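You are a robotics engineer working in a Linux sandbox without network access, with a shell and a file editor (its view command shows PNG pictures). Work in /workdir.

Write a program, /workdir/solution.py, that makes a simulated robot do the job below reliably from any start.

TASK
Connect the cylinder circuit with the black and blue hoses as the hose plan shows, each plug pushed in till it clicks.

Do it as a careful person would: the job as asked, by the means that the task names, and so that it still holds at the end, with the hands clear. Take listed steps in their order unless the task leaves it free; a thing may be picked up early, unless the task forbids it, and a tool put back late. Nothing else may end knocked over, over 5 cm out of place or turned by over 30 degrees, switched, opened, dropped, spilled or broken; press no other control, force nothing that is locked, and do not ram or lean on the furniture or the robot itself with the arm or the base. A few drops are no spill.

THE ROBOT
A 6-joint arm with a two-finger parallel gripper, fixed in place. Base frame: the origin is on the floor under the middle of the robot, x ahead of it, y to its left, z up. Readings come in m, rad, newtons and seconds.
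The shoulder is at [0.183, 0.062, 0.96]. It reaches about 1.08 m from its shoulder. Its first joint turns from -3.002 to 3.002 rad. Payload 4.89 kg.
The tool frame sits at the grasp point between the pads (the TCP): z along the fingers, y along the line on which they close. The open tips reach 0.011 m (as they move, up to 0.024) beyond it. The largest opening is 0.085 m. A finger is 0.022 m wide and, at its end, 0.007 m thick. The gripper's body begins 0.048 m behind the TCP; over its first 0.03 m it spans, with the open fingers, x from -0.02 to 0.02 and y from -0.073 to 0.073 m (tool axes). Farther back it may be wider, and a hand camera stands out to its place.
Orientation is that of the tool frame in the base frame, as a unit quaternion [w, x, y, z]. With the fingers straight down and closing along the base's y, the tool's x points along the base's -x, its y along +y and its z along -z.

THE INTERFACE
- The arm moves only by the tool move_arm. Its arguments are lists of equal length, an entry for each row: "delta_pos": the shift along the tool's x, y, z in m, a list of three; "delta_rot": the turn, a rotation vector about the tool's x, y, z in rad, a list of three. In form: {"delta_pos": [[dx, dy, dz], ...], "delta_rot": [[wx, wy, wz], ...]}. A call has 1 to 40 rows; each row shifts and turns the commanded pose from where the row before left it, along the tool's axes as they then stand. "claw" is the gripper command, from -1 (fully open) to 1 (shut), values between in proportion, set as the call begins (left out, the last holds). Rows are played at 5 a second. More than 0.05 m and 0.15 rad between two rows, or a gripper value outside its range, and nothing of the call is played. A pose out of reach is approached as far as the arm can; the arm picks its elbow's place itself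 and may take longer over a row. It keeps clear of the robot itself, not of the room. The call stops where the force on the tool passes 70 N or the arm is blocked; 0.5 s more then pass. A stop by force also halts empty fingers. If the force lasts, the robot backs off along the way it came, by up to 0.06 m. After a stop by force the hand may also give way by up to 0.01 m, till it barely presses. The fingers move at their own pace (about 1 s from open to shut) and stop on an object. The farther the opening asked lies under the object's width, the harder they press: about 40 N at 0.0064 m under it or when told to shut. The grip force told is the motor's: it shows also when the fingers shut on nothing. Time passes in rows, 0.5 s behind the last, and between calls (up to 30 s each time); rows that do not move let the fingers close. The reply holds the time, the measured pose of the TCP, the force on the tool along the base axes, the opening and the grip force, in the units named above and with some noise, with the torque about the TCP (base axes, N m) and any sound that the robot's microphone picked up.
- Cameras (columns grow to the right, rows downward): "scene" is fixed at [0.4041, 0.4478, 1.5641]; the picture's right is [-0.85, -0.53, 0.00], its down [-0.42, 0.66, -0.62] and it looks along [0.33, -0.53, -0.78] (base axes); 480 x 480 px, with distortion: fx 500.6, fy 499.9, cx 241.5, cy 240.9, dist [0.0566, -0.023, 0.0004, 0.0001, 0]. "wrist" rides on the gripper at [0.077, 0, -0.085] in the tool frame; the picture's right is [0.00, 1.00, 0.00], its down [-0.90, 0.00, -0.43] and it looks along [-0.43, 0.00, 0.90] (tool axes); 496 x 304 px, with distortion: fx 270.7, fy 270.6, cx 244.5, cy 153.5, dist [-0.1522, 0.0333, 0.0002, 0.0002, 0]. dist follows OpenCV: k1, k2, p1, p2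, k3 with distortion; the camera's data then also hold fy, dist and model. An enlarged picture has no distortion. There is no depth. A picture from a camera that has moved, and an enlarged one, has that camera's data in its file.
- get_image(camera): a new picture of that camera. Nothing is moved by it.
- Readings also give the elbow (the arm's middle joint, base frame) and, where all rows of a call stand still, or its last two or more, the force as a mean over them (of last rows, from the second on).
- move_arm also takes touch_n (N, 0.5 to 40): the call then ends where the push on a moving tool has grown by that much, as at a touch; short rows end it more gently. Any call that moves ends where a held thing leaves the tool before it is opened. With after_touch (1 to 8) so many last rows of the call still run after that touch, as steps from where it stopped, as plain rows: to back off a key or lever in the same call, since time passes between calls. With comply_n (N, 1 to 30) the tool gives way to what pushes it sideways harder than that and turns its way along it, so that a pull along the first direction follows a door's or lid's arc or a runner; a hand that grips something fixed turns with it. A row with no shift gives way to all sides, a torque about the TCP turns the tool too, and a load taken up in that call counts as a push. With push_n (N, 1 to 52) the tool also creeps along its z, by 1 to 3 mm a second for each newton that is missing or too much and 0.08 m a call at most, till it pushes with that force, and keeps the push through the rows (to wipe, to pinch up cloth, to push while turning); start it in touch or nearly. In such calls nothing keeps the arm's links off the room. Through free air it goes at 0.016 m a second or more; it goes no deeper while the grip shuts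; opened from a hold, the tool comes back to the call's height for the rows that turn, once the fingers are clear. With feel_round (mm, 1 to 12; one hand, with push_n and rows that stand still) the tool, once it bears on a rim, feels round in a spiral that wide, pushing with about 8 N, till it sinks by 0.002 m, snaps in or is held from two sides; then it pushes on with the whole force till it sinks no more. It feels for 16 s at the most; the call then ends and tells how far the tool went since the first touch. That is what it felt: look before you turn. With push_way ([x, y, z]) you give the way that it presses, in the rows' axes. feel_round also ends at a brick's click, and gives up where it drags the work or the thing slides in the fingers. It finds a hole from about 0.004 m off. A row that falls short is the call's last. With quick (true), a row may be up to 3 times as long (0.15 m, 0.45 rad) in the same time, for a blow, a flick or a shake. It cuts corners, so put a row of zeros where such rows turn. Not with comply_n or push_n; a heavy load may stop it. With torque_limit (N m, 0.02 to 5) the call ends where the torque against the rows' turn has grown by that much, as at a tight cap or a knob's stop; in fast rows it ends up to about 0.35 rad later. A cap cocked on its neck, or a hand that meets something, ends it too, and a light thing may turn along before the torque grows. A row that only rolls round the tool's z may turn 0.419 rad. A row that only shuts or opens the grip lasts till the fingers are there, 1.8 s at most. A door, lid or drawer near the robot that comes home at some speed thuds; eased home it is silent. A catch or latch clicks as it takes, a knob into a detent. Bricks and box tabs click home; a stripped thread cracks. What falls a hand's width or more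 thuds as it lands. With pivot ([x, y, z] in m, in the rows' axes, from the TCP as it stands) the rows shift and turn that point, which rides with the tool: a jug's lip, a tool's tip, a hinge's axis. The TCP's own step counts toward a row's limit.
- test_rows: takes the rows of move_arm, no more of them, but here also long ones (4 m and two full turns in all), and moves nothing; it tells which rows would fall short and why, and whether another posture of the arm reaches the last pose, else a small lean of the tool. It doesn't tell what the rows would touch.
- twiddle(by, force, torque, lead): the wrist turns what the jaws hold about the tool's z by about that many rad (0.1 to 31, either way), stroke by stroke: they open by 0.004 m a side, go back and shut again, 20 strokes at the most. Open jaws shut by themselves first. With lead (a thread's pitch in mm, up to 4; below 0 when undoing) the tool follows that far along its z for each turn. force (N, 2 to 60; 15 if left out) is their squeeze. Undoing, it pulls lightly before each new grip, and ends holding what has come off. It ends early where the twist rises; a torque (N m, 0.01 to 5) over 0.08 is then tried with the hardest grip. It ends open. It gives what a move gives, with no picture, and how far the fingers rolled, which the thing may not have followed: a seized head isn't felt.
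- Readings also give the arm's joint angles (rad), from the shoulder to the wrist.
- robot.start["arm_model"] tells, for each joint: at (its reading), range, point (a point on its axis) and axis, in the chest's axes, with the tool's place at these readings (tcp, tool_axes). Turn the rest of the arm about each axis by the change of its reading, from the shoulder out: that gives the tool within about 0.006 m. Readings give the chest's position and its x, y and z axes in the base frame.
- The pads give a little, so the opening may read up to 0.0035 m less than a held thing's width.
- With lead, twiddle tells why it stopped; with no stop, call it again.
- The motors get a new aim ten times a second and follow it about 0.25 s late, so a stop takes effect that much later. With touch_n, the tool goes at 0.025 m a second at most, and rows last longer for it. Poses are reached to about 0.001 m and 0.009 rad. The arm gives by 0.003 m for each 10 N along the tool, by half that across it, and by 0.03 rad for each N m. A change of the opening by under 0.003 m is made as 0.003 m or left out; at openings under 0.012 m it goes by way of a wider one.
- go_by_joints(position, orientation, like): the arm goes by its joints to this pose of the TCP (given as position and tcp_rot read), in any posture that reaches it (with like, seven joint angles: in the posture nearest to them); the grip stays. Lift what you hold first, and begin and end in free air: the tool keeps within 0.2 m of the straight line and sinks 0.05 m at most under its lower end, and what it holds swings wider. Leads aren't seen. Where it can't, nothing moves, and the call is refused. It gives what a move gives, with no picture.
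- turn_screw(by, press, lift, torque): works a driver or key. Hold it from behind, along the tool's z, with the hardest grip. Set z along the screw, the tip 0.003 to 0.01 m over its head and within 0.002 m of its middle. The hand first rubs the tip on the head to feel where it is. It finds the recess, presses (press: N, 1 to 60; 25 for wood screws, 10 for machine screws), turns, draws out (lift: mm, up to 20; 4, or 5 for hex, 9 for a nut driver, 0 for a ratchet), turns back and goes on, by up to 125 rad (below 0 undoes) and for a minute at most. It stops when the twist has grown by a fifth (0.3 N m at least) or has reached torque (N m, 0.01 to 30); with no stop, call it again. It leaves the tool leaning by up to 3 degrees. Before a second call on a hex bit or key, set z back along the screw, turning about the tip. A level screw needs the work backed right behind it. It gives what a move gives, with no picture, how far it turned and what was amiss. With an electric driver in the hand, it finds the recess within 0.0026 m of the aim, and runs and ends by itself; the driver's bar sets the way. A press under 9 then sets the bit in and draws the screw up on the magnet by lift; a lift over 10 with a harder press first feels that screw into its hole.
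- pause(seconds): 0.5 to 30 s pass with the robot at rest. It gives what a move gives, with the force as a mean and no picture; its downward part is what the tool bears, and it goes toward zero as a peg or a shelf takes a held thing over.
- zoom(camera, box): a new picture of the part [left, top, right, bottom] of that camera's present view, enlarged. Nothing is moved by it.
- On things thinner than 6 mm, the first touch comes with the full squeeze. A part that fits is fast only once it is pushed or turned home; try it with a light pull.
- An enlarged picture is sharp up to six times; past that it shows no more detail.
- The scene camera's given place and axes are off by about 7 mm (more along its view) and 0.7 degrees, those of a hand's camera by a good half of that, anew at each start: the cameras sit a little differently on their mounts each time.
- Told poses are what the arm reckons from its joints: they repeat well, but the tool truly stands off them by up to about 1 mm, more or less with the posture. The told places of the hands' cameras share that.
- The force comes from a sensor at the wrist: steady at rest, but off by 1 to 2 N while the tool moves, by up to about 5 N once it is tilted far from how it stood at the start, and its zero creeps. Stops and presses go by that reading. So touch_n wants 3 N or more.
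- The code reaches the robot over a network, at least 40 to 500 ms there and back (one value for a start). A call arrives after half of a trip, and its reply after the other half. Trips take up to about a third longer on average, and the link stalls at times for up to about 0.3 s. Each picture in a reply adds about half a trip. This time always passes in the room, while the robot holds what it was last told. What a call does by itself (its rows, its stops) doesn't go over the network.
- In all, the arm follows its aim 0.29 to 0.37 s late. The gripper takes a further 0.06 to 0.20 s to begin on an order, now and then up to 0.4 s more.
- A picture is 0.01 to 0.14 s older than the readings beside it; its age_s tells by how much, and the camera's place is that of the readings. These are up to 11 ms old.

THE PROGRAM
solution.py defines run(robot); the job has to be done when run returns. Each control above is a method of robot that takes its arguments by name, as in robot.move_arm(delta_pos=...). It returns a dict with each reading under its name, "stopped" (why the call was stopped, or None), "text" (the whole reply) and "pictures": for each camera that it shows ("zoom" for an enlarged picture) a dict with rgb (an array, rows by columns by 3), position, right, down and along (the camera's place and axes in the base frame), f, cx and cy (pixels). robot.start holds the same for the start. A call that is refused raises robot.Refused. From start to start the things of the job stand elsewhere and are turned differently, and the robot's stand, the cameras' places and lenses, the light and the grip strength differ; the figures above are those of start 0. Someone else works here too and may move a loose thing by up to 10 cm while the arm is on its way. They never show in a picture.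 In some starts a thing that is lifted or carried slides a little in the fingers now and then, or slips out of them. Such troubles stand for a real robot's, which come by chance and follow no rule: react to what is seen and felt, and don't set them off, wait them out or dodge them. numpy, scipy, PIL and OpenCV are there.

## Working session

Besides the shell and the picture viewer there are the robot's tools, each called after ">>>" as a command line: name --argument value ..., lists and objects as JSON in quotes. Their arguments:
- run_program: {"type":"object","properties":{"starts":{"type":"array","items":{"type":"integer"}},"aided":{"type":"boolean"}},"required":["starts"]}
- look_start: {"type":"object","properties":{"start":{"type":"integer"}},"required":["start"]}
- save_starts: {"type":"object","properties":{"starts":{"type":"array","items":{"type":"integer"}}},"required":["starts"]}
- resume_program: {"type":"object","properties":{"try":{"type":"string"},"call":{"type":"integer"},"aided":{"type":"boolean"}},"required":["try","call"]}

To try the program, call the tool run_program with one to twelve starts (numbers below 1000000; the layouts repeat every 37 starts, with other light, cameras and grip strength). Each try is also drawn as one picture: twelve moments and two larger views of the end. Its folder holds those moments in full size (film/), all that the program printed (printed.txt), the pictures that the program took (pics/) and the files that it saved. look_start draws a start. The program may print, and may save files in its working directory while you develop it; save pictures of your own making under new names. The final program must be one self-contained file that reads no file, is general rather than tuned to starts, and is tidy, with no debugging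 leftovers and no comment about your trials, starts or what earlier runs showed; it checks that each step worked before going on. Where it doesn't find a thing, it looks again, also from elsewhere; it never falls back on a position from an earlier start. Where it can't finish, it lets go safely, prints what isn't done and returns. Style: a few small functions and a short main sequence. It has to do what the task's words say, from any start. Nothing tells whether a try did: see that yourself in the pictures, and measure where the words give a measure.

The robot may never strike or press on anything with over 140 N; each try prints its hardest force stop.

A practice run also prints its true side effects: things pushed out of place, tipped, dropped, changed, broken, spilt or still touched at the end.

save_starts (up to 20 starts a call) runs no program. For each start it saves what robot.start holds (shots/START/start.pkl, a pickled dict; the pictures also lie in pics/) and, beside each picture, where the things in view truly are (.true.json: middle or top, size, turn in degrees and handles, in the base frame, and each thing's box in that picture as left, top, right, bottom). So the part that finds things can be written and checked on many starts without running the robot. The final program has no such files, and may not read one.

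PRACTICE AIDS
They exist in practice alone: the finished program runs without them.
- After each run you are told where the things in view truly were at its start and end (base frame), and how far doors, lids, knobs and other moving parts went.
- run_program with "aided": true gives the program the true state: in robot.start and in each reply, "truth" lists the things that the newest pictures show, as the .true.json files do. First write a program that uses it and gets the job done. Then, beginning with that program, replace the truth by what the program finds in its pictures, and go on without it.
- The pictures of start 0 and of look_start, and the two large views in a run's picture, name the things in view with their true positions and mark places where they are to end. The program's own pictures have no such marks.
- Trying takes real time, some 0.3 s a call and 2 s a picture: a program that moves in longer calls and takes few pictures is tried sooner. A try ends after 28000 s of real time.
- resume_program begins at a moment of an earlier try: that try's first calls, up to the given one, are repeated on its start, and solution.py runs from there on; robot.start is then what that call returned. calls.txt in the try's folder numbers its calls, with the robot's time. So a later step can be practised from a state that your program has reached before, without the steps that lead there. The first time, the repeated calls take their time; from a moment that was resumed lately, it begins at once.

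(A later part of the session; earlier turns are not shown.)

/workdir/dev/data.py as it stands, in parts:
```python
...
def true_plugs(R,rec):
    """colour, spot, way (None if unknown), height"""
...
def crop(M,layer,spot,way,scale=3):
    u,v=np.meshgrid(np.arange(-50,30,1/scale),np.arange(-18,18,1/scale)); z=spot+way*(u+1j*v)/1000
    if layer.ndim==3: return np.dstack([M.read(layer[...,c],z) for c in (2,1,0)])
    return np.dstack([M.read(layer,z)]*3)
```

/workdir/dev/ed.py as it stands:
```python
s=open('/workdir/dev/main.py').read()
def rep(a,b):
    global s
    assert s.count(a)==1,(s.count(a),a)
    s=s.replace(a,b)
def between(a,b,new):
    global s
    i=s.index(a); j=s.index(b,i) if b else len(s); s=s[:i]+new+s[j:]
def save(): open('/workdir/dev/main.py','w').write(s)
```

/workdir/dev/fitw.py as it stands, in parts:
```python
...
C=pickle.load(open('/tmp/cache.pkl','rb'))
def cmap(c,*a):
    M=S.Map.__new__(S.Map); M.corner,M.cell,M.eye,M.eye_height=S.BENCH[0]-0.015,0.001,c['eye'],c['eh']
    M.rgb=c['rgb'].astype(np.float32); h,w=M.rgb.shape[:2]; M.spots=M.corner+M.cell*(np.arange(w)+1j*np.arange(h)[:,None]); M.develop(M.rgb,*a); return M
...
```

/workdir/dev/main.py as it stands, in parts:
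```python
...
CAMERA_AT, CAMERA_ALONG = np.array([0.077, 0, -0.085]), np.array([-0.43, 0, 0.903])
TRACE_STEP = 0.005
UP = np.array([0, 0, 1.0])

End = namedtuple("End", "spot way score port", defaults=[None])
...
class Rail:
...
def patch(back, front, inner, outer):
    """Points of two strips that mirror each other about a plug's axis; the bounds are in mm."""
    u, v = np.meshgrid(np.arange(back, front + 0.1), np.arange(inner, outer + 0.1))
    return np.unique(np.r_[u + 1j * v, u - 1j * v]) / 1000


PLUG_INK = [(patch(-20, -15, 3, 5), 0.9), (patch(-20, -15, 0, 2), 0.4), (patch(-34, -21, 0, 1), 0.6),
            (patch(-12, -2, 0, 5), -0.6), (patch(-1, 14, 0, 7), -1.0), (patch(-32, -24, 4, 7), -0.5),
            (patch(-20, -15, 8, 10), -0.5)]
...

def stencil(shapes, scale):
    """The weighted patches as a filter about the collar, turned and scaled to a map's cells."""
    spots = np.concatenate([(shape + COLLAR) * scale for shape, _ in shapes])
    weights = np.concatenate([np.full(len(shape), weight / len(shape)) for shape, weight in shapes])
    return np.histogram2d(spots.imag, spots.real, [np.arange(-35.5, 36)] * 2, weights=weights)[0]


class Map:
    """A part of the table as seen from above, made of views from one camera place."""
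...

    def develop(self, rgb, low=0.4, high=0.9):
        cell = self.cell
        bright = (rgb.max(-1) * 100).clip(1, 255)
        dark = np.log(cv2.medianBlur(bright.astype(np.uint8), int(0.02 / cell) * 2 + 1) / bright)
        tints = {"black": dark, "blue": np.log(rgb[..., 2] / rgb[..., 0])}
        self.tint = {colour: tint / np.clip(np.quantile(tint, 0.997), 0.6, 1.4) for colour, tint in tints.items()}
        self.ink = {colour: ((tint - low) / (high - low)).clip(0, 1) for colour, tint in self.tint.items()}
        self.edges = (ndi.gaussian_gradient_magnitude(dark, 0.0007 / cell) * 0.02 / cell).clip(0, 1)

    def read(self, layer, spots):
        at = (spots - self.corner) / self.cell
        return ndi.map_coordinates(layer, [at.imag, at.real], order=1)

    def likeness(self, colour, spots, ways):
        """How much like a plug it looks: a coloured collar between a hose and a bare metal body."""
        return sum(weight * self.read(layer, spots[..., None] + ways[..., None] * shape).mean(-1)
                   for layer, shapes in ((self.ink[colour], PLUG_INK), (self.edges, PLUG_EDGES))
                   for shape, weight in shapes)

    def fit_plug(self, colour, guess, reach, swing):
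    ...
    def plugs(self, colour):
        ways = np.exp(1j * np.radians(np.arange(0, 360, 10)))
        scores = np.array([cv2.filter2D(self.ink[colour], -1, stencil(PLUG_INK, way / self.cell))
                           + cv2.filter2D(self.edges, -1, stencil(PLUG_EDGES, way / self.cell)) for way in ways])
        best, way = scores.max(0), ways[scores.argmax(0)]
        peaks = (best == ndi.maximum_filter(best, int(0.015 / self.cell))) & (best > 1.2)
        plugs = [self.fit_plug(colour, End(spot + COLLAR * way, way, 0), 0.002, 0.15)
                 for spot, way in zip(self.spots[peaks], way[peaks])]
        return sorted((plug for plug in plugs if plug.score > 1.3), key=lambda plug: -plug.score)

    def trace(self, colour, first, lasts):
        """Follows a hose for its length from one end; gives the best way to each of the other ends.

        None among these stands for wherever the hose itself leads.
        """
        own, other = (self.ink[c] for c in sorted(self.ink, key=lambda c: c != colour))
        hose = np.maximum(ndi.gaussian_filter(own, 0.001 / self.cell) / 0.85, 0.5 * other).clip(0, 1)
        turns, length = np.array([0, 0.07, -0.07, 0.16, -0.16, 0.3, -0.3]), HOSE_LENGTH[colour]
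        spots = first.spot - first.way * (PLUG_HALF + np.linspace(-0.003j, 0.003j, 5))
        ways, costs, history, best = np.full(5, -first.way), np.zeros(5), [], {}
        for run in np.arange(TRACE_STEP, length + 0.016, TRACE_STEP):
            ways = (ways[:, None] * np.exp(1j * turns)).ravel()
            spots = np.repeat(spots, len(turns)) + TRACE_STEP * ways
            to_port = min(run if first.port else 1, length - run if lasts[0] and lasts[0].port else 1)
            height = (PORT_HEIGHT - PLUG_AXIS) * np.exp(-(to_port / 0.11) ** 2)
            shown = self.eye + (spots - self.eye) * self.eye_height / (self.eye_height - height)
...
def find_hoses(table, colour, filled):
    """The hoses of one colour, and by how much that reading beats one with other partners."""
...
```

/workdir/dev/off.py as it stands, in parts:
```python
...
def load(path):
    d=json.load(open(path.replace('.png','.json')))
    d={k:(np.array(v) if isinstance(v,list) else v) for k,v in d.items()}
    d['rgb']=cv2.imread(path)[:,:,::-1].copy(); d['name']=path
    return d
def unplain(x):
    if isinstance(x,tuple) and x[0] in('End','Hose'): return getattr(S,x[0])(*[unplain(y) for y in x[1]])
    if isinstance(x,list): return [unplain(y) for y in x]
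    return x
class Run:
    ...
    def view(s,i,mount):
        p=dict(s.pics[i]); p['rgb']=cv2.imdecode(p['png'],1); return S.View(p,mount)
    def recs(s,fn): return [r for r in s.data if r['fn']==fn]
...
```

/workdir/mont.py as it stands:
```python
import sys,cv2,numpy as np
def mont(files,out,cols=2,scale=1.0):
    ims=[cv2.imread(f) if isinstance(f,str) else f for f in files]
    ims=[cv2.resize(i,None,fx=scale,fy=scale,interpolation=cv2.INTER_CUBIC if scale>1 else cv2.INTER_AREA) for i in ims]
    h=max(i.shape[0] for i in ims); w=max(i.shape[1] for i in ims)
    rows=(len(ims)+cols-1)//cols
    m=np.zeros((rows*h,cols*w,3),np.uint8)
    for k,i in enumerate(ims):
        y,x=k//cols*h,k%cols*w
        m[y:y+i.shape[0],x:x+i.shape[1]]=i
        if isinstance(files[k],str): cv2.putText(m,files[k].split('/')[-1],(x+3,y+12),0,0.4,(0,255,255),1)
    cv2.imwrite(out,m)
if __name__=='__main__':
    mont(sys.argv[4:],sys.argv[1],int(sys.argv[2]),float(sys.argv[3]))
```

```bash
cd /workdir/dev; cat off.py; cat > fit2.py <<'E'
import pickle,numpy as np
from scipy.optimize import minimize
X,Y,I=pickle.load(open('/tmp/feat.pkl','rb'))
STR=[(-20,-15,3,5),(-20,-15,0,2),(-20,-15,8,10),(-34,-22,0,1),(-32,-24,4,7),(-12,-2,0,4),(-1,9,0,4),(-12,9,5,8),(-12,9,11,13),(12,19,0,2),(12,19,5,8),(23,29,0,4)]
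spot=np.array([i[4] for i in I]); col=np.array([i[2] for i in I])
ok=~((Y==0)&((spot.imag>0.06)|(spot.real>-0.012)))
print(np.unique(Y[ok],return_counts=True))
def fit(cols,l2=0.3):
    A=X[ok][:,cols]; y=(Y[ok]==1)*2-1.; w=np.where(Y[ok]==-1,0.15,np.where(Y[ok]==0,2,1))
    def f(p):
        z=y*(A@p[:-1]+p[-1]); s=1/(1+np.exp(z))
        return (w*np.logaddexp(0,-z)).sum()+l2*(p[:-1]**2).sum(), np.r_[-(A*(w*s*y)[:,None]).sum(0)+2*l2*p[:-1],-(w*s*y).sum()]
    p=minimize(f,np.zeros(len(cols)+1),jac=True).x; z=A@p[:-1]+p[-1]; Yk=Y[ok]
    print('true',np.percentile(z[Yk==1],[0,.5,1,2,5,50]).round(1),'false',np.sort(z[Yk==0])[::-1][[0,1,2,5,10,20,40]].round(1),'near',np.percentile(z[Yk==-1],[50,90,99]).round(1))
    return p,z
s=np.array([i[3] for i in I])[ok]; print(np.percentile(s[Y[ok]==1],[0,.5,1,2,5,50]).round(2),np.sort(s[Y[ok]==0])[::-1][[0,1,2,5,10,20,40]].round(2))
for name,cols in (('all',range(48)),('ink+edges',[*range(12),*range(24,36)]),('tint+edges',range(12,36))):
    print(name); p,z=fit(list(cols)); print(p[:-1].reshape(-1,12).round(1),p[-1].round(1))
E
python3 fit2.py
```

```text
import json,cv2,numpy as np,glob,pickle,sys,importlib
sys.path.insert(0,'/workdir'); sys.path.insert(0,'/workdir/dev')
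from mont import mont
import main as S
np.set_printoptions(precision=4,suppress=True,linewidth=170)
def load(path):
    d=json.load(open(path.replace('.png','.json')))
    d={k:(np.array(v) if isinstance(v,list) else v) for k,v in d.items()}
    d['rgb']=cv2.imread(path)[:,:,::-1].copy(); d['name']=path
    return d
def unplain(x):
    if isinstance(x,tuple) and x[0] in('End','Hose'): return getattr(S,x[0])(*[unplain(y) for y in x[1]])
    if isinstance(x,list): return [unplain(y) for y in x]
    return x
class Run:
    def __init__(s,d):
        s.dir=d; D=pickle.load(open(d+'/data.pkl','rb')); s.data=D['data']; s.pics=D['views']
    def view(s,i,mount):
        p=dict(s.pics[i]); p['rgb']=cv2.imdecode(p['png'],1); return S.View(p,mount)
    def recs(s,fn): return [r for r in s.data if r['fn']==fn]
    def truth(s,i):
        t=s.pics[i]['truth']
        return [] if t is None else t['things'] if isinstance(t,dict) else t
    def map(s,r):
        return S.Map([s.view(i,r['mount']) for i in r['views']],S.Rail(r['rail']),S.BENCH[0]-0.015,S.BENCH[1],0.001)
def draw(M,hoses,text=''):
    im=np.ascontiguousarray(np.rot90((M.rgb*140).clip(0,255).astype(np.uint8))[:,::-1,::-1])
    h,w=im.shape[:2]
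    px=lambda z:(int(round(w-1-(z-M.corner).imag/M.cell)),int(round(h-1-(z-M.corner).real/M.cell)))
    cols=[(0,0,255),(0,255,255),(0,255,0),(255,0,255),(0,128,255)]
    for hs,c in zip(hoses,cols):
        for z in hs.path[::2]: cv2.circle(im,px(z),1,c,-1)
        for e in hs[1:3]: cv2.circle(im,px(e.spot),3,c,-1); cv2.line(im,px(e.spot),px(e.spot+0.03*e.way),c,1)
    cv2.putText(im,text,(5,h-8),0,0.6,(0,255,255),2)
    return im
(array([-1,  0,  1]), array([4272,  323, 1068]))
[0.72 1.46 1.59 1.68 1.8  2.12] [1.95 1.95 1.95 1.85 1.76 1.71 1.65]
all
true [-7.2 -1.5 -0.3  1.4  2.4  4.6] false [ 0.5 -0.2 -1.6 -2.  -2.5 -3.4 -4.1] near [-4.2 -2.5 -0.6]
[[ 6.2  0.6 -0.6  1.9 -3.6 -3.1  0.4 -1.4 -0.  -0.1 -0.2 -0. ]
 [ 5.9  0.1 -0.   0.4 -3.9 -2.5  1.6 -1.1  0.2  1.1  0.2 -0. ]
 [ 1.3  0.   1.  -1.   0.5 -1.1 -0.1  1.6 -0.1  5.2  1.5 -1.5]
 [-2.3 -0.5  0.3  0.1  1.1 -0.7 -0.9  0.  -0.  -0.1 -0.1 -0.1]] -17.0
ink+edges
true [-7.9 -1.5 -0.4  1.1  2.   4.2] false [ 0.2 -0.5 -1.3 -1.8 -2.3 -3.1 -3.9] near [-4.  -2.1 -0.1]
[[10.4  1.3 -1.   2.6 -4.8 -5.2  0.7 -2.1  0.   0.3 -0.   0. ]
 [ 1.8 -0.4  0.8 -0.9  0.5 -2.  -0.2  1.3 -0.3  5.9  1.6 -1.9]] -15.8
tint+edges
true [-7.9 -1.6  0.2  1.1  2.   4.1] false [ 0.7  0.2 -1.4 -2.2 -2.4 -2.9 -4.1] near [-3.9 -2.   0. ]
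[[10.9  0.6 -0.7  2.3 -5.3 -4.5  1.9 -1.   0.4  1.1  0.5 -0.1]
 [ 1.6 -0.3  0.7 -0.9  0.9 -1.8 -0.4  1.6 -0.4  5.7  1.4 -1.7]] -16.7
```

```bash
cd /workdir/dev; cat >> fit2.py <<'E'
print('----')
for cols in ([12,15,16,17,24+9,24+7,24+11,24+5],[12,15,16,17,24+9,24+7],[0,3,4,5,24+9,24+7],[0,12,15,16,17,24+9,24+7],[12,13,14,15,16,17,24+9,24+7,24+11],[0,1,2,3,4,5,24+9,24+7,24+11]):
    print([(c//12,STR[c%12]) for c in cols]); p,z=fit(cols); print(p.round(1))
Ik=[i for i,k in zip(I,ok) if k]; Yk=Y[ok]
for j in np.argsort(np.where(Yk==1,z,99))[:14]: print('T',Ik[j][:3],np.round(Ik[j][4],3),z[j].round(1))
for j in np.argsort(np.where(Yk==0,-z,99))[:6]: print('F',Ik[j][:3],np.round(Ik[j][4],3),z[j].round(1))
E
python3 fit2.py | sed -n '/----/,$p'
```

```text
----
[(1, (-20, -15, 3, 5)), (1, (-34, -22, 0, 1)), (1, (-32, -24, 4, 7)), (1, (-12, -2, 0, 4)), (2, (12, 19, 0, 2)), (2, (-12, 9, 5, 8)), (2, (23, 29, 0, 4)), (2, (-12, -2, 0, 4))]
true [-7.7 -1.9 -0.2  0.8  2.   4.1] false [ 1.  -0.2 -1.8 -2.  -2.1 -2.8 -3.6] near [-3.9 -2.   0.1]
[ 11.6   2.4  -5.   -3.8   6.5   1.6  -1.6  -2.2 -15.5]
[(1, (-20, -15, 3, 5)), (1, (-34, -22, 0, 1)), (1, (-32, -24, 4, 7)), (1, (-12, -2, 0, 4)), (2, (12, 19, 0, 2)), (2, (-12, 9, 5, 8))]
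true [-8.4 -2.1 -0.2  0.7  1.8  4. ] false [ 1.1 -0.3 -0.6 -1.4 -1.7 -2.5 -3.1] near [-4.1 -2.1  0.3]
[ 12.    2.7  -4.8  -4.8   6.3   1.2 -17.3]
[(0, (-20, -15, 3, 5)), (0, (-34, -22, 0, 1)), (0, (-32, -24, 4, 7)), (0, (-12, -2, 0, 4)), (2, (12, 19, 0, 2)), (2, (-12, 9, 5, 8))]
true [-8.4 -1.9 -0.4  0.7  2.   3.9] false [ 0.4  0.  -0.3 -0.5 -1.1 -1.8 -2.7] near [-4.3 -2.5 -0.1]
[ 12.    2.5  -4.7  -6.2   6.6   0.5 -15.7]
[(0, (-20, -15, 3, 5)), (1, (-20, -15, 3, 5)), (1, (-34, -22, 0, 1)), (1, (-32, -24, 4, 7)), (1, (-12, -2, 0, 4)), (2, (12, 19, 0, 2)), (2, (-12, 9, 5, 8))]
true [-8.9 -2.1 -0.3  0.8  2.   4.3] false [ 1.1 -0.1 -0.5 -1.1 -1.7 -2.6 -3.1] near [-4.5 -2.4  0.2]
[  6.6   7.1   2.7  -4.8  -4.8   6.5   1.2 -18.2]
[(1, (-20, -15, 3, 5)), (1, (-20, -15, 0, 2)), (1, (-20, -15, 8, 10)), (1, (-34, -22, 0, 1)), (1, (-32, -24, 4, 7)), (1, (-12, -2, 0, 4)), (2, (12, 19, 0, 2)), (2, (-12, 9, 5, 8)), (2, (23, 29, 0, 4))]
true [-8.4 -1.9  0.   0.8  1.8  4.1] false [ 1.2 -0.1 -1.7 -1.7 -1.9 -3.  -3.7] near [-4.  -2.   0.3]
[ 11.4   0.5  -0.4   2.7  -4.7  -4.5   6.6   1.3  -2.  -17. ]
[(0, (-20, -15, 3, 5)), (0, (-20, -15, 0, 2)), (0, (-20, -15, 8, 10)), (0, (-34, -22, 0, 1)), (0, (-32, -24, 4, 7)), (0, (-12, -2, 0, 4)), (2, (12, 19, 0, 2)), (2, (-12, 9, 5, 8)), (2, (23, 29, 0, 4))]
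true [-8.7 -1.7 -0.6  0.9  1.8  4.1] false [-0.1 -0.1 -0.6 -1.  -1.9 -2.7 -3.2] near [-4.  -2.3 -0. ]
[ 10.5   1.8  -1.1   2.6  -4.6  -6.1   6.9   0.8  -2.5 -15.8]
T ('016_start25', 9, 'blue') (-0.141-0.217j) -8.7
T ('016_start17', 5, 'black') (-0.119-0.114j) -7.7
T ('016_start31', 11, 'blue') (-0.117-0.164j) -6.4
T ('016_start69', 3, 'blue') (-0.069+0.007j) -1.9
T ('016_start69', 2, 'blue') (-0.068+0.007j) -1.8
T ('016_start17', 4, 'black') (-0.12-0.064j) -1.8
T ('015_start28', 0, 'black') (-0.013-0.25j) -1.6
T ('016_start69', 4, 'blue') (-0.069+0.007j) -1.5
T ('016_start31', 5, 'blue') (-0.128-0.168j) -1.2
T ('016_start69', 8, 'blue') (-0.198-0.142j) -1.2
T ('016_start69', 5, 'blue') (-0.069+0.006j) -1.0
T ('016_start26', 2, 'black') (-0.241-0.098j) -0.4
T ('016_start17', 3, 'black') (-0.12-0.067j) -0.0
T ('016_start17', 2, 'black') (-0.035-0.204j) 0.2
F ('016_start26', 4, 'black') (-0.136-0.07j) -0.1
F ('016_start69', 6, 'black') (-0.071-0j) -0.1
F ('016_start31', 0, 'black') (-0.047-0.186j) -0.6
F ('016_start31', 4, 'blue') (-0.143-0.197j) -0.8
F ('016_start31', 0, 'blue') (-0.142-0.198j) -0.9
F ('016_start26', 4, 'black') (-0.088-0.029j) -1.0
```

```bash
cd /workdir/dev; cat > e1.py <<'E'
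from ed import *
between('PLUG_INK = [','def stencil','''PLUG_TINT = [(patch(-20, -15, 3, 5), 1.16), (patch(-34, -22, 0, 1), 0.24),
             (patch(-32, -24, 4, 7), -0.5), (patch(-12, -2, 0, 4), -0.38)]
PLUG_EDGES = [(patch(12, 19, 0, 2), 0.65), (patch(-12, 9, 5, 8), 0.16),
              (patch(23, 29, 0, 4), -0.16), (patch(-12, -2, 0, 4), -0.22)]


''')
rep('[np.arange(-35.5, 36)] * 2','[np.arange(-47.5, 48)] * 2')
between('    def develop','    def read','''    def develop(self, rgb):
        cell = self.cell
        bright = (rgb.max(-1) * 100).clip(1, 255)
        dark = np.log(cv2.medianBlur(bright.astype(np.uint8), int(0.02 / cell) * 2 + 1) / bright)
        self.tint = {colour: (tint / np.clip(np.quantile(tint, 0.997), 0.6, 1.4)).clip(-0.3, 1.2)
                     for colour, tint in (("black", dark), ("blue", np.log(rgb[..., 2] / rgb[..., 0])))}
        self.edges = (ndi.gaussian_gradient_magnitude(dark, 0.0007 / cell) * 0.02 / cell).clip(0, 1)

''')
rep('((self.ink[colour], PLUG_INK), (self.edges, PLUG_EDGES))','((self.tint[colour], PLUG_TINT), (self.edges, PLUG_EDGES))')
rep('cv2.filter2D(self.ink[colour], -1, stencil(PLUG_INK,','cv2.filter2D(self.tint[colour], -1, stencil(PLUG_TINT,')
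rep('& (best > 1.2)','& (best > 1.1)')
rep('if plug.score > 1.3)','if plug.score > 1.25)')
between('        own, other = (self.ink','        turns, length','''        own, other = (self.tint[c] for c in sorted(self.tint, key=lambda c: c != colour))
        hose = np.maximum((ndi.gaussian_filter(own, 0.001 / self.cell) - LO) / (HI - LO), OT * (other > 0.5)).clip(0, 1)
''')
rep('TRACE_STEP = 0.005\n','TRACE_STEP = 0.005\nLO, HI, OT = 0.3, 0.75, 0.5\n')
save()
E
python3 e1.py; sed -n '/^def walk_back/,/^def overview/p' main.py
cat > t10.py <<'E'
from fitw import *
ims=[]
for d,k,z in (('016_start25', 9,-0.141-0.217j),('016_start17', 5,-0.119-0.114j),('016_start31', 11,-0.117-0.164j),('016_start69', 3,-0.069+0.007j),('016_start17', 4,-0.12-0.064j),('015_start28', 0,-0.013-0.25j),('016_start31', 5,-0.128-0.168j),('016_start26', 4,-0.136-0.07j),('016_start69', 6,-0.071+0j)):
    c=next(c for c in C if c['d']==d and c['k']==k); M=cmap(c); t=min(c['T'],key=lambda t:abs(t[1]-z))
    ims.append((crop(M,M.rgb,z,t[2] or 1,5)*140).clip(0,255).astype(np.uint8))
mont(ims,'../pics/a.png',3,1)
E
python3 t10.py
```

```text
def walk_back(history, i):
    path = []
    for spots, parents in history[::-1]:
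        path.append(spots[i])
        i = parents[i]
    return np.array(path[::-1])


def seated(port):
    return End(PORTS[port] - PLUG_HALF + STEM, 1 + 0j, 2.0, port)


def find_hoses(table, colour, filled):
    """The hoses of one colour, and by how much that reading beats one with other partners."""
    links = [[port for port in link[1:] if port in filled] for link in PLAN if link[0] == colour]
    plugs = [plug for plug in table.plugs(colour)
             if all(abs(plug.spot - PORTS[port]) > 0.035 for port in filled)][:9]
    loops = [table.trace(colour, seated(link[0]), [seated(link[1])])[0] for link in links if len(link) == 2]
    firsts = [seated(link[0]) for link in links if len(link) == 1] + (plugs if [] in links else [])
    options = [hose for first in firsts for hose in table.trace(colour, first, [None] + plugs) if hose.cost < 30]
    options = {frozenset(hose[1:3]): hose for hose in sorted(options, key=lambda hose: -hose.cost)}.values()
    readings = []
    for count in range(len(links) - len(loops) + 1):
        for hoses in combinations(options, count):
            ends = [end for hose in hoses for end in hose[1:3]]
            if (sum(not hose.first.port for hose in hoses) <= links.count([])
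                    and all(abs(a.spot - b.spot) > 0.011 for a, b in combinations(ends, 2))):
                merit = sum(15 - hose.cost for hose in hoses) + 4 * sum(end.score for end in ends)
                partner = next((hose.last for hose in hoses if hose.first.port), End(0j, 1, 0))
                readings.append((merit, partner, list(hoses)))
    merit, partner, hoses = max(readings, key=lambda reading: reading[0])
    rivals = [other for other, end, _ in readings if abs(end.spot - partner.spot) > 0.02 or
              (end.score and end != partner)]
    return loops + hoses, merit - max(rivals, default=-np.inf)


def overview(arm, rail, filled):
```

View /workdir/pics/a.png

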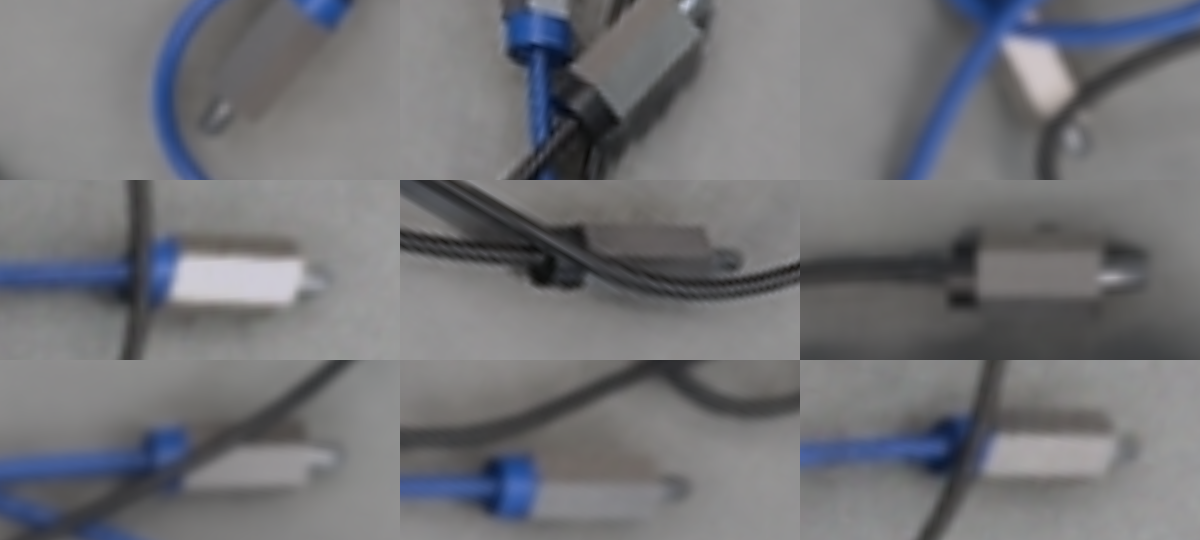

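```bash
cd /workdir/dev; cat > t11.py <<'E'
from fitw import *
import time
S.LO,S.HI,S.OT=map(float,sys.argv[1:4]); step=int(sys.argv[4])
res={'black':[], 'blue':[]}; t0=time.time()
for c in C[::step]:
    if len(c['filled'])==10: continue
    M=cmap(c)
    for col in res:
        H,lead=S.find_hoses(M,col,c['filled']); n=sum(l[0]==col for l in S.PLAN)
        T=[t for t in c['T'] if t[0]==col]
        bad=sum(min([abs(e.spot-t[1]) for t in T],default=1)>0.012 for h in H for e in h[1:3] if not e.port)
        virt=sum(not e.score for h in H for e in h[1:3])
        res[col].append((n-len(H),bad,virt,min(lead,99),max([h.cost for h in H if not h.last.port],default=0),c['d'],c['k']))
for col,r in res.items():
    a=np.array([x[:5] for x in r]); print(sys.argv[1:4],col,'missing',a[:,0].sum(),'bad',a[:,1].sum(),'virt',a[:,2].sum(),'lead',np.sort(a[:,3])[:8].round(1),'cost',np.percentile(a[a[:,4]>0,4],[50,90,100]).round(1))
    if len(sys.argv)>5: print([(x[5][2:],x[6],x[:3],round(x[3],1)) for x in r if x[0] or x[1] or x[2] or x[3]<4])
print(time.time()-t0)
E
export OMP_NUM_THREADS=1; (timeout 560 python3 t11.py 0.3 0.75 0.5 4 v > /tmp/o1 &  timeout 560 python3 t11.py 0.2 0.6 0.5 4 v > /tmp/o2; wait); cat /tmp/o1 /tmp/o2
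```

```text
['0.3', '0.75', '0.5'] black missing 0.0 bad 0.0 virt 1.0 lead [ 6.9 17.8 24.5 25.2 25.2 25.6 25.7 26.8] cost [ 3.9  6.3 10.4]
[('6_start26', 1, (0, np.int64(0), 1), np.float64(17.8))]
['0.3', '0.75', '0.5'] blue missing 0.0 bad 0.0 virt 2.0 lead [ 5.9  6.9  7.4 18.5 23.7 23.7 25.1 25.5] cost [4.9 7.6 8.4]
[('5_start32', 8, (0, np.int64(0), 1), 99), ('5_start32', 12, (0, np.int64(0), 1), 99)]
106.54583883285522
['0.2', '0.6', '0.5'] black missing 0.0 bad 0.0 virt 1.0 lead [ 5.9 17.  26.4 27.1 27.3 28.3 28.4 28.5] cost [2.4 5.5 8.5]
[('6_start26', 1, (0, np.int64(0), 1), np.float64(17.0))]
['0.2', '0.6', '0.5'] blue missing 0.0 bad 0.0 virt 2.0 lead [ 7.2  7.3 17.8 28.  28.2 28.4 28.4 28.5] cost [2.  3.5 5.8]
[('5_start32', 8, (0, np.int64(0), 1), 99), ('5_start32', 12, (0, np.int64(0), 1), 99)]
106.78131079673767
```

```bash
cd /workdir/dev; export OMP_NUM_THREADS=1; timeout 570 python3 t11.py 0.25 0.7 0.5 1 v | sed 's/np\.[a-z0-9]*//g'
```

```text
['0.25', '0.7', '0.5'] black missing 0.0 bad 2.0 virt 4.0 lead [ 4.8  5.6  5.8  5.8  5.9  6.4  6.6 15.1] cost [2.8 5.9 9.7]
[('4_start0', 9, (0, (1), 1), (15.3)), ('4_start0', 10, (0, (1), 1), (15.1)), ('6_start17', 4, (0, (0), 1), (4.8)), ('6_start26', 1, (0, (0), 1), (17.3))]
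['0.25', '0.7', '0.5'] blue missing 0.0 bad 0.0 virt 9.0 lead [ 6.3  7.1  7.1  7.3  7.7 17.3 17.7 18.9] cost [3.  5.1 9.6]
[('5_start32', 6, (0, (0), 1), 99), ('5_start32', 7, (0, (0), 1), 99), ('5_start32', 8, (0, (0), 1), 99), ('5_start32', 9, (0, (0), 1), 99), ('5_start32', 10, (0, (0), 1), 99), ('5_start32', 11, (0, (0), 1), 99), ('5_start32', 12, (0, (0), 1), 99), ('6_start69', 8, (0, (0), 1), (28.0)), ('6_start69', 9, (0, (0), 1), 99)]
420.3816440105438
```

```bash
cd /workdir/dev; cat > e2.py <<'E'
from ed import *
rep('LO, HI, OT = 0.3, 0.75, 0.5\n','')
rep('hose = np.maximum((ndi.gaussian_filter(own, 0.001 / self.cell) - LO) / (HI - LO), OT * (other > 0.5)).clip(0, 1)','hose = np.maximum((ndi.gaussian_filter(own, 0.001 / self.cell) - 0.25) / 0.45, 0.5 * (other > 0.5)).clip(0, 1)')
rep('hose.cost < 30','hose.cost < 25')
save()
E
python3 e2.py
cat > t12.py <<'E'
from data import *
rows=[];ims=[]
for d in sorted(glob.glob('/workdir/runs/01[56]_*')):
    R=Run(d)
    for rec in R.recs('look_closely'):
        a=unplain(rec['args']); col,plug=a[2],a[3]; rail=S.Rail(rec['rail']); c=0.05+0.05j
        M=S.Map([R.view(rec['views'][0],rec['mount'])],rail,plug.spot-c,plug.spot+c,0.0004); f=M.fit_plug(col,plug,0.005,0.2)
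        T=[t for t in true_plugs(R,rec) if t[0]==col]; t=min(T,key=lambda t:abs(t[1]-f.spot)); old=unplain(rec['out'])
        e=lambda f:((f.spot-0.017*f.way)-(t[1]-0.017*(t[2] or f.way)))/f.way*1000
        rows.append((f.score,e(f).real,e(f).imag,np.degrees(np.angle(f.way/(t[2] or np.nan))),*((e(old).real,e(old).imag,np.degrees(np.angle(old.way/(t[2] or np.nan)))) if old else [np.nan]*3),col=='blue'))
        ims.append((crop(M,M.rgb,f.spot,f.way,4)*140).clip(0,255).astype(np.uint8))
r=np.array(rows,float); print(len(r))
for b in(0,1): print(np.nanpercentile(r[r[:,-1]==b,:-1],[0,5,50,95,100],axis=0).round(2))
mont([ims[i] for i in np.argsort(r[:,0])[:12]],'../pics/a.png',4,1)
E
python3 t12.py 2>&1 | grep -v Warn
```

```text
88
[[ 1.54  0.33 -1.38 -5.06 -0.33 -1.72 -9.65]
 [ 1.65  0.77 -1.15 -3.97 -0.04 -1.16 -4.38]
 [ 1.74  1.81  0.48 -0.1   1.31  0.13 -0.62]
 [ 1.83  2.86  1.79  2.98  2.69  2.23  4.45]
 [ 1.85  2.99  2.15  4.65  3.11  2.64  8.83]]
[[ 1.75  1.34 -1.62 -4.45  0.41 -1.74 -6.98]
 [ 1.87  1.52 -1.53 -3.4   0.82 -1.43 -4.17]
 [ 2.01  2.17  0.67 -0.15  1.8   0.6   0.26]
 [ 2.09  3.38  1.65  4.09  2.89  1.72  4.43]
 [ 2.14  4.49  2.12  5.88  4.94  1.98  5.88]]
```

View /workdir/pics/a.png

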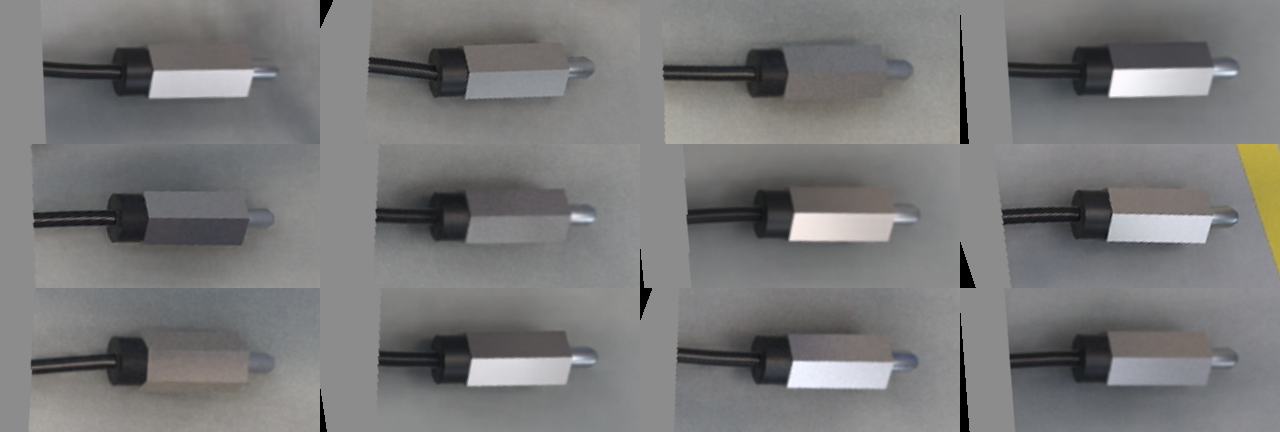

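```bash
cd /workdir; python3 dev/brief.py 016_start17 016_start26 016_start69 016_start31 016_start25 016_start37 | cut -c1-210
```

```text
== 016_start17
Rail(0.9184+0.1606j,0.7385,0.0024)
1 @43 lead=16.1 [black -91.2-220.6j,-93deg,0.00 c6.6, start 1, 0.0000] SHIFT_HOSE
2 @58 lead=15.7 [black -39.5-207.5j,-66deg,0.00 c7.2, start 1, 0.0000] SHIFT_HOSE
3 @73 lead=2.00 [black -156.4-194.8j,-109deg,0.00 c6.8, start 1, 0.0000] SHIFT_HOSE
4 @85 lead=7.61 [black -163.1-191.8j,-111deg,0.00 c7.0, start 1, 0.0000] SHIFT_HOSE
5 @100 lead=5.24 [black -65.3-206.9j,-69deg,0.00 c8.8, start 1, 0.0000] SHIFT_HOSE
6 @115 lead=21.2 [black -101.7-211.4j,-77deg,1.72 c8.6, start 1, False] SHIFT_HOSE [STOP carry:  in row 7: the force on the tool changed by a]
9 @194 lead=26.9 [black -102.4-304.7j,-74deg,1.92 c3.8, valve 14, False] SHIFT_HOSE
11 @240 [blue -104.5-58.4j,86deg,2.27 c4.7, P1, False] SHIFT_HOSE
13 @286 lead=27.6 [blue -214.4-315.0j,-99deg,1.82 c2.6, valve 1, False] SHIFT_HOSE
15 @333 [blue -72.4-164.5j,80deg,2.17 c2.0, valve 4, False] SHIFT_HOSE
18 @411 [blue -83.2-234.6j,70deg,2.07 c2.8, valve 2, False] SHIFT_HOSE [STOP carry:  in row 6: the force on the tool c]
19 @425 [blue -173.8-194.6j,70deg,2.28 c2.5, valve 2, False] SHIFT_HOSE
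20 @440 [blue -194.9-159.4j,102deg,2.33 c2.6, valve 2, True] L2.13 pick MISS 35(0,4) g38
21 @478 [blue -195.4-151.7j,96deg,2.33 c2.4, valve 2, True] L2.20 pick ok 29(-1,3) g38
23 @543 lead=inf]
   clean: 9
== 016_start26
Rail(0.7686+0.1613j,0.7388,0.0039)
0 @11 [black -75.0+13.0j,90deg,2.21 c2.4, P2, True] L2.13 pick ok 25(-2,0) g32
1 @46 lead=21.4 [black -57.3-225.3j,-65deg,1.81 c8.8, start 1, False] SHIFT_HOSE
2 @61 lead=0.98 [black -241.7-98.4j,-162deg,1.74 c5.4, start 1, True] SHIFT_HOSE
4 @109 [black -58.7-12.4j,39deg,0.00 c8.3, start 2, 0.0000] SHIFT_HOSE
5 @124 [black -84.9-136.5j,84deg,2.20 c3.3, start 2, False] SHIFT_HOSE
10 @269 [blue -131.0-141.4j,72deg,1.99 c16.0, valve 4, False] SHIFT_HOSE
12 @317 lead=14.7 [blue -263.0-424.0j,-90deg,1.90 c15.8, A, False] SHIFT_HOSE
13 @332 lead=7.76 [blue -154.4-535.3j,-83deg,2.10 c8.1, A, True] L2.17 pick ok 18(-2,1) g32
16 @428 lead=inf]
   clean: 8
== 016_start69
Rail(0.9196+0.0593j,0.7399,-0.0011)
4 @139 [blue -69.0+7.0j,90deg,1.55 c18.9, P1, False] RAKE
5 @150 [blue -69.0+6.0j,90deg,1.54 c18.6, P1, False] RAKE
6 @162 [blue -71.7-3.6j,79deg,1.81 c20.7, P1, False] SHIFT_HOSE
8 @209 lead=4.61 [blue -249.2-290.1j,-106deg,1.79 c10.9, valve 1, True] L2.17 pick ok 19(1,2) g31
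10 @273 lead=20.5 [blue -168.3-539.2j,-84deg,1.87 c10.0, A, False] SHIFT_HOSE
11 @288 lead=7.33 [blue -109.4-523.6j,-64deg,2.11 c9.4, A, True] L2.18 pick ok 19(2,1) g30
14 @384 lead=inf]
   clean: 8
== 016_start31
Rail(0.9189+0.1598j,0.7391,-0.0004)
1 @43 lead=20.2 [black -64.6-232.5j,-74deg,1.81 c10.0, start 1, False] SHIFT_HOSE
3 @89 [black -20.0-116.7j,61deg,2.14 c12.1, start 2, False] SHIFT_HOSE
5 @137 lead=14.4 [black -188.4-276.8j,-117deg,1.45 c14.4, valve 14, False] SHIFT_HOSE
8 @215 lead=6.78 [blue -191.5-327.3j,-104deg,1.77 c17.9, valve 1, True] L2.14 pick ok 18(0,1) g33
9 @247 [blue -168.7-48.4j,103deg,2.22 c12.9, valve 4, False] SHIFT_HOSE
12 @327 [blue -121.4-167.0j,74deg,1.95 c10.6, valve 2, False] SHIFT_HOSE [STOP carry:  in row 8: the force on the tool changed by a]
13 @341 [blue -146.8-280.0j,60deg,1.98 c10.6, valve 2, False] SHIFT_HOSE
16 @420 lead=inf]
   clean: 9
== 016_start25
Rail(0.9197+0.0087j,0.7393,-0.0040)
2 @75 [black -159.0-100.8j,93deg,2.21 c2.4, start 2, False] SHIFT_HOSE
8 @252 lead=6.52 [blue -190.4-329.8j,-64deg,1.92 c14.7, A, True] L2.13 pick ok 20(4,-1) g38
9 @285 [blue -145.9-220.0j,42deg,1.81 c9.4, valve 2, False] SHIFT_HOSE
12 @366 lead=inf]
   clean: 9
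== 016_start37
Rail(0.8684+0.2102j,0.7402,-0.0002)
2 @77 [black -119.4-253.8j,91deg,1.93 c7.1, start 2, False] SHIFT_HOSE
3 @92 [black -212.2-267.7j,121deg,1.74 c9.9, start 2, False] SHIFT_HOSE
5 @140 lead=9.42 [black -138.3-312.4j,-98deg,1.39 c19.1, valve 14, False] SHIFT_HOSE
9 @253 [blue -144.9-15.4j,103deg,2.12 c25.8, valve 4, False] SHIFT_HOSE
11 @301 lead=2.84 [blue -40.6-412.3j,-22deg,1.82 c27.4, A, True] SHIFT_HOSE
12 @316 lead=6.41 [blue -82.5-476.4j,-28deg,1.99 c24.5, A, True] L2.11 pick ok 20(0,1) g37
14 @382 lead=6.18 [blue -256.3-455.2j,-70deg,1.89 c24.4, B, True] L2.12 pick ok 20(-1,-1) g38
15 @415 lead=inf]
   clean: 8
```

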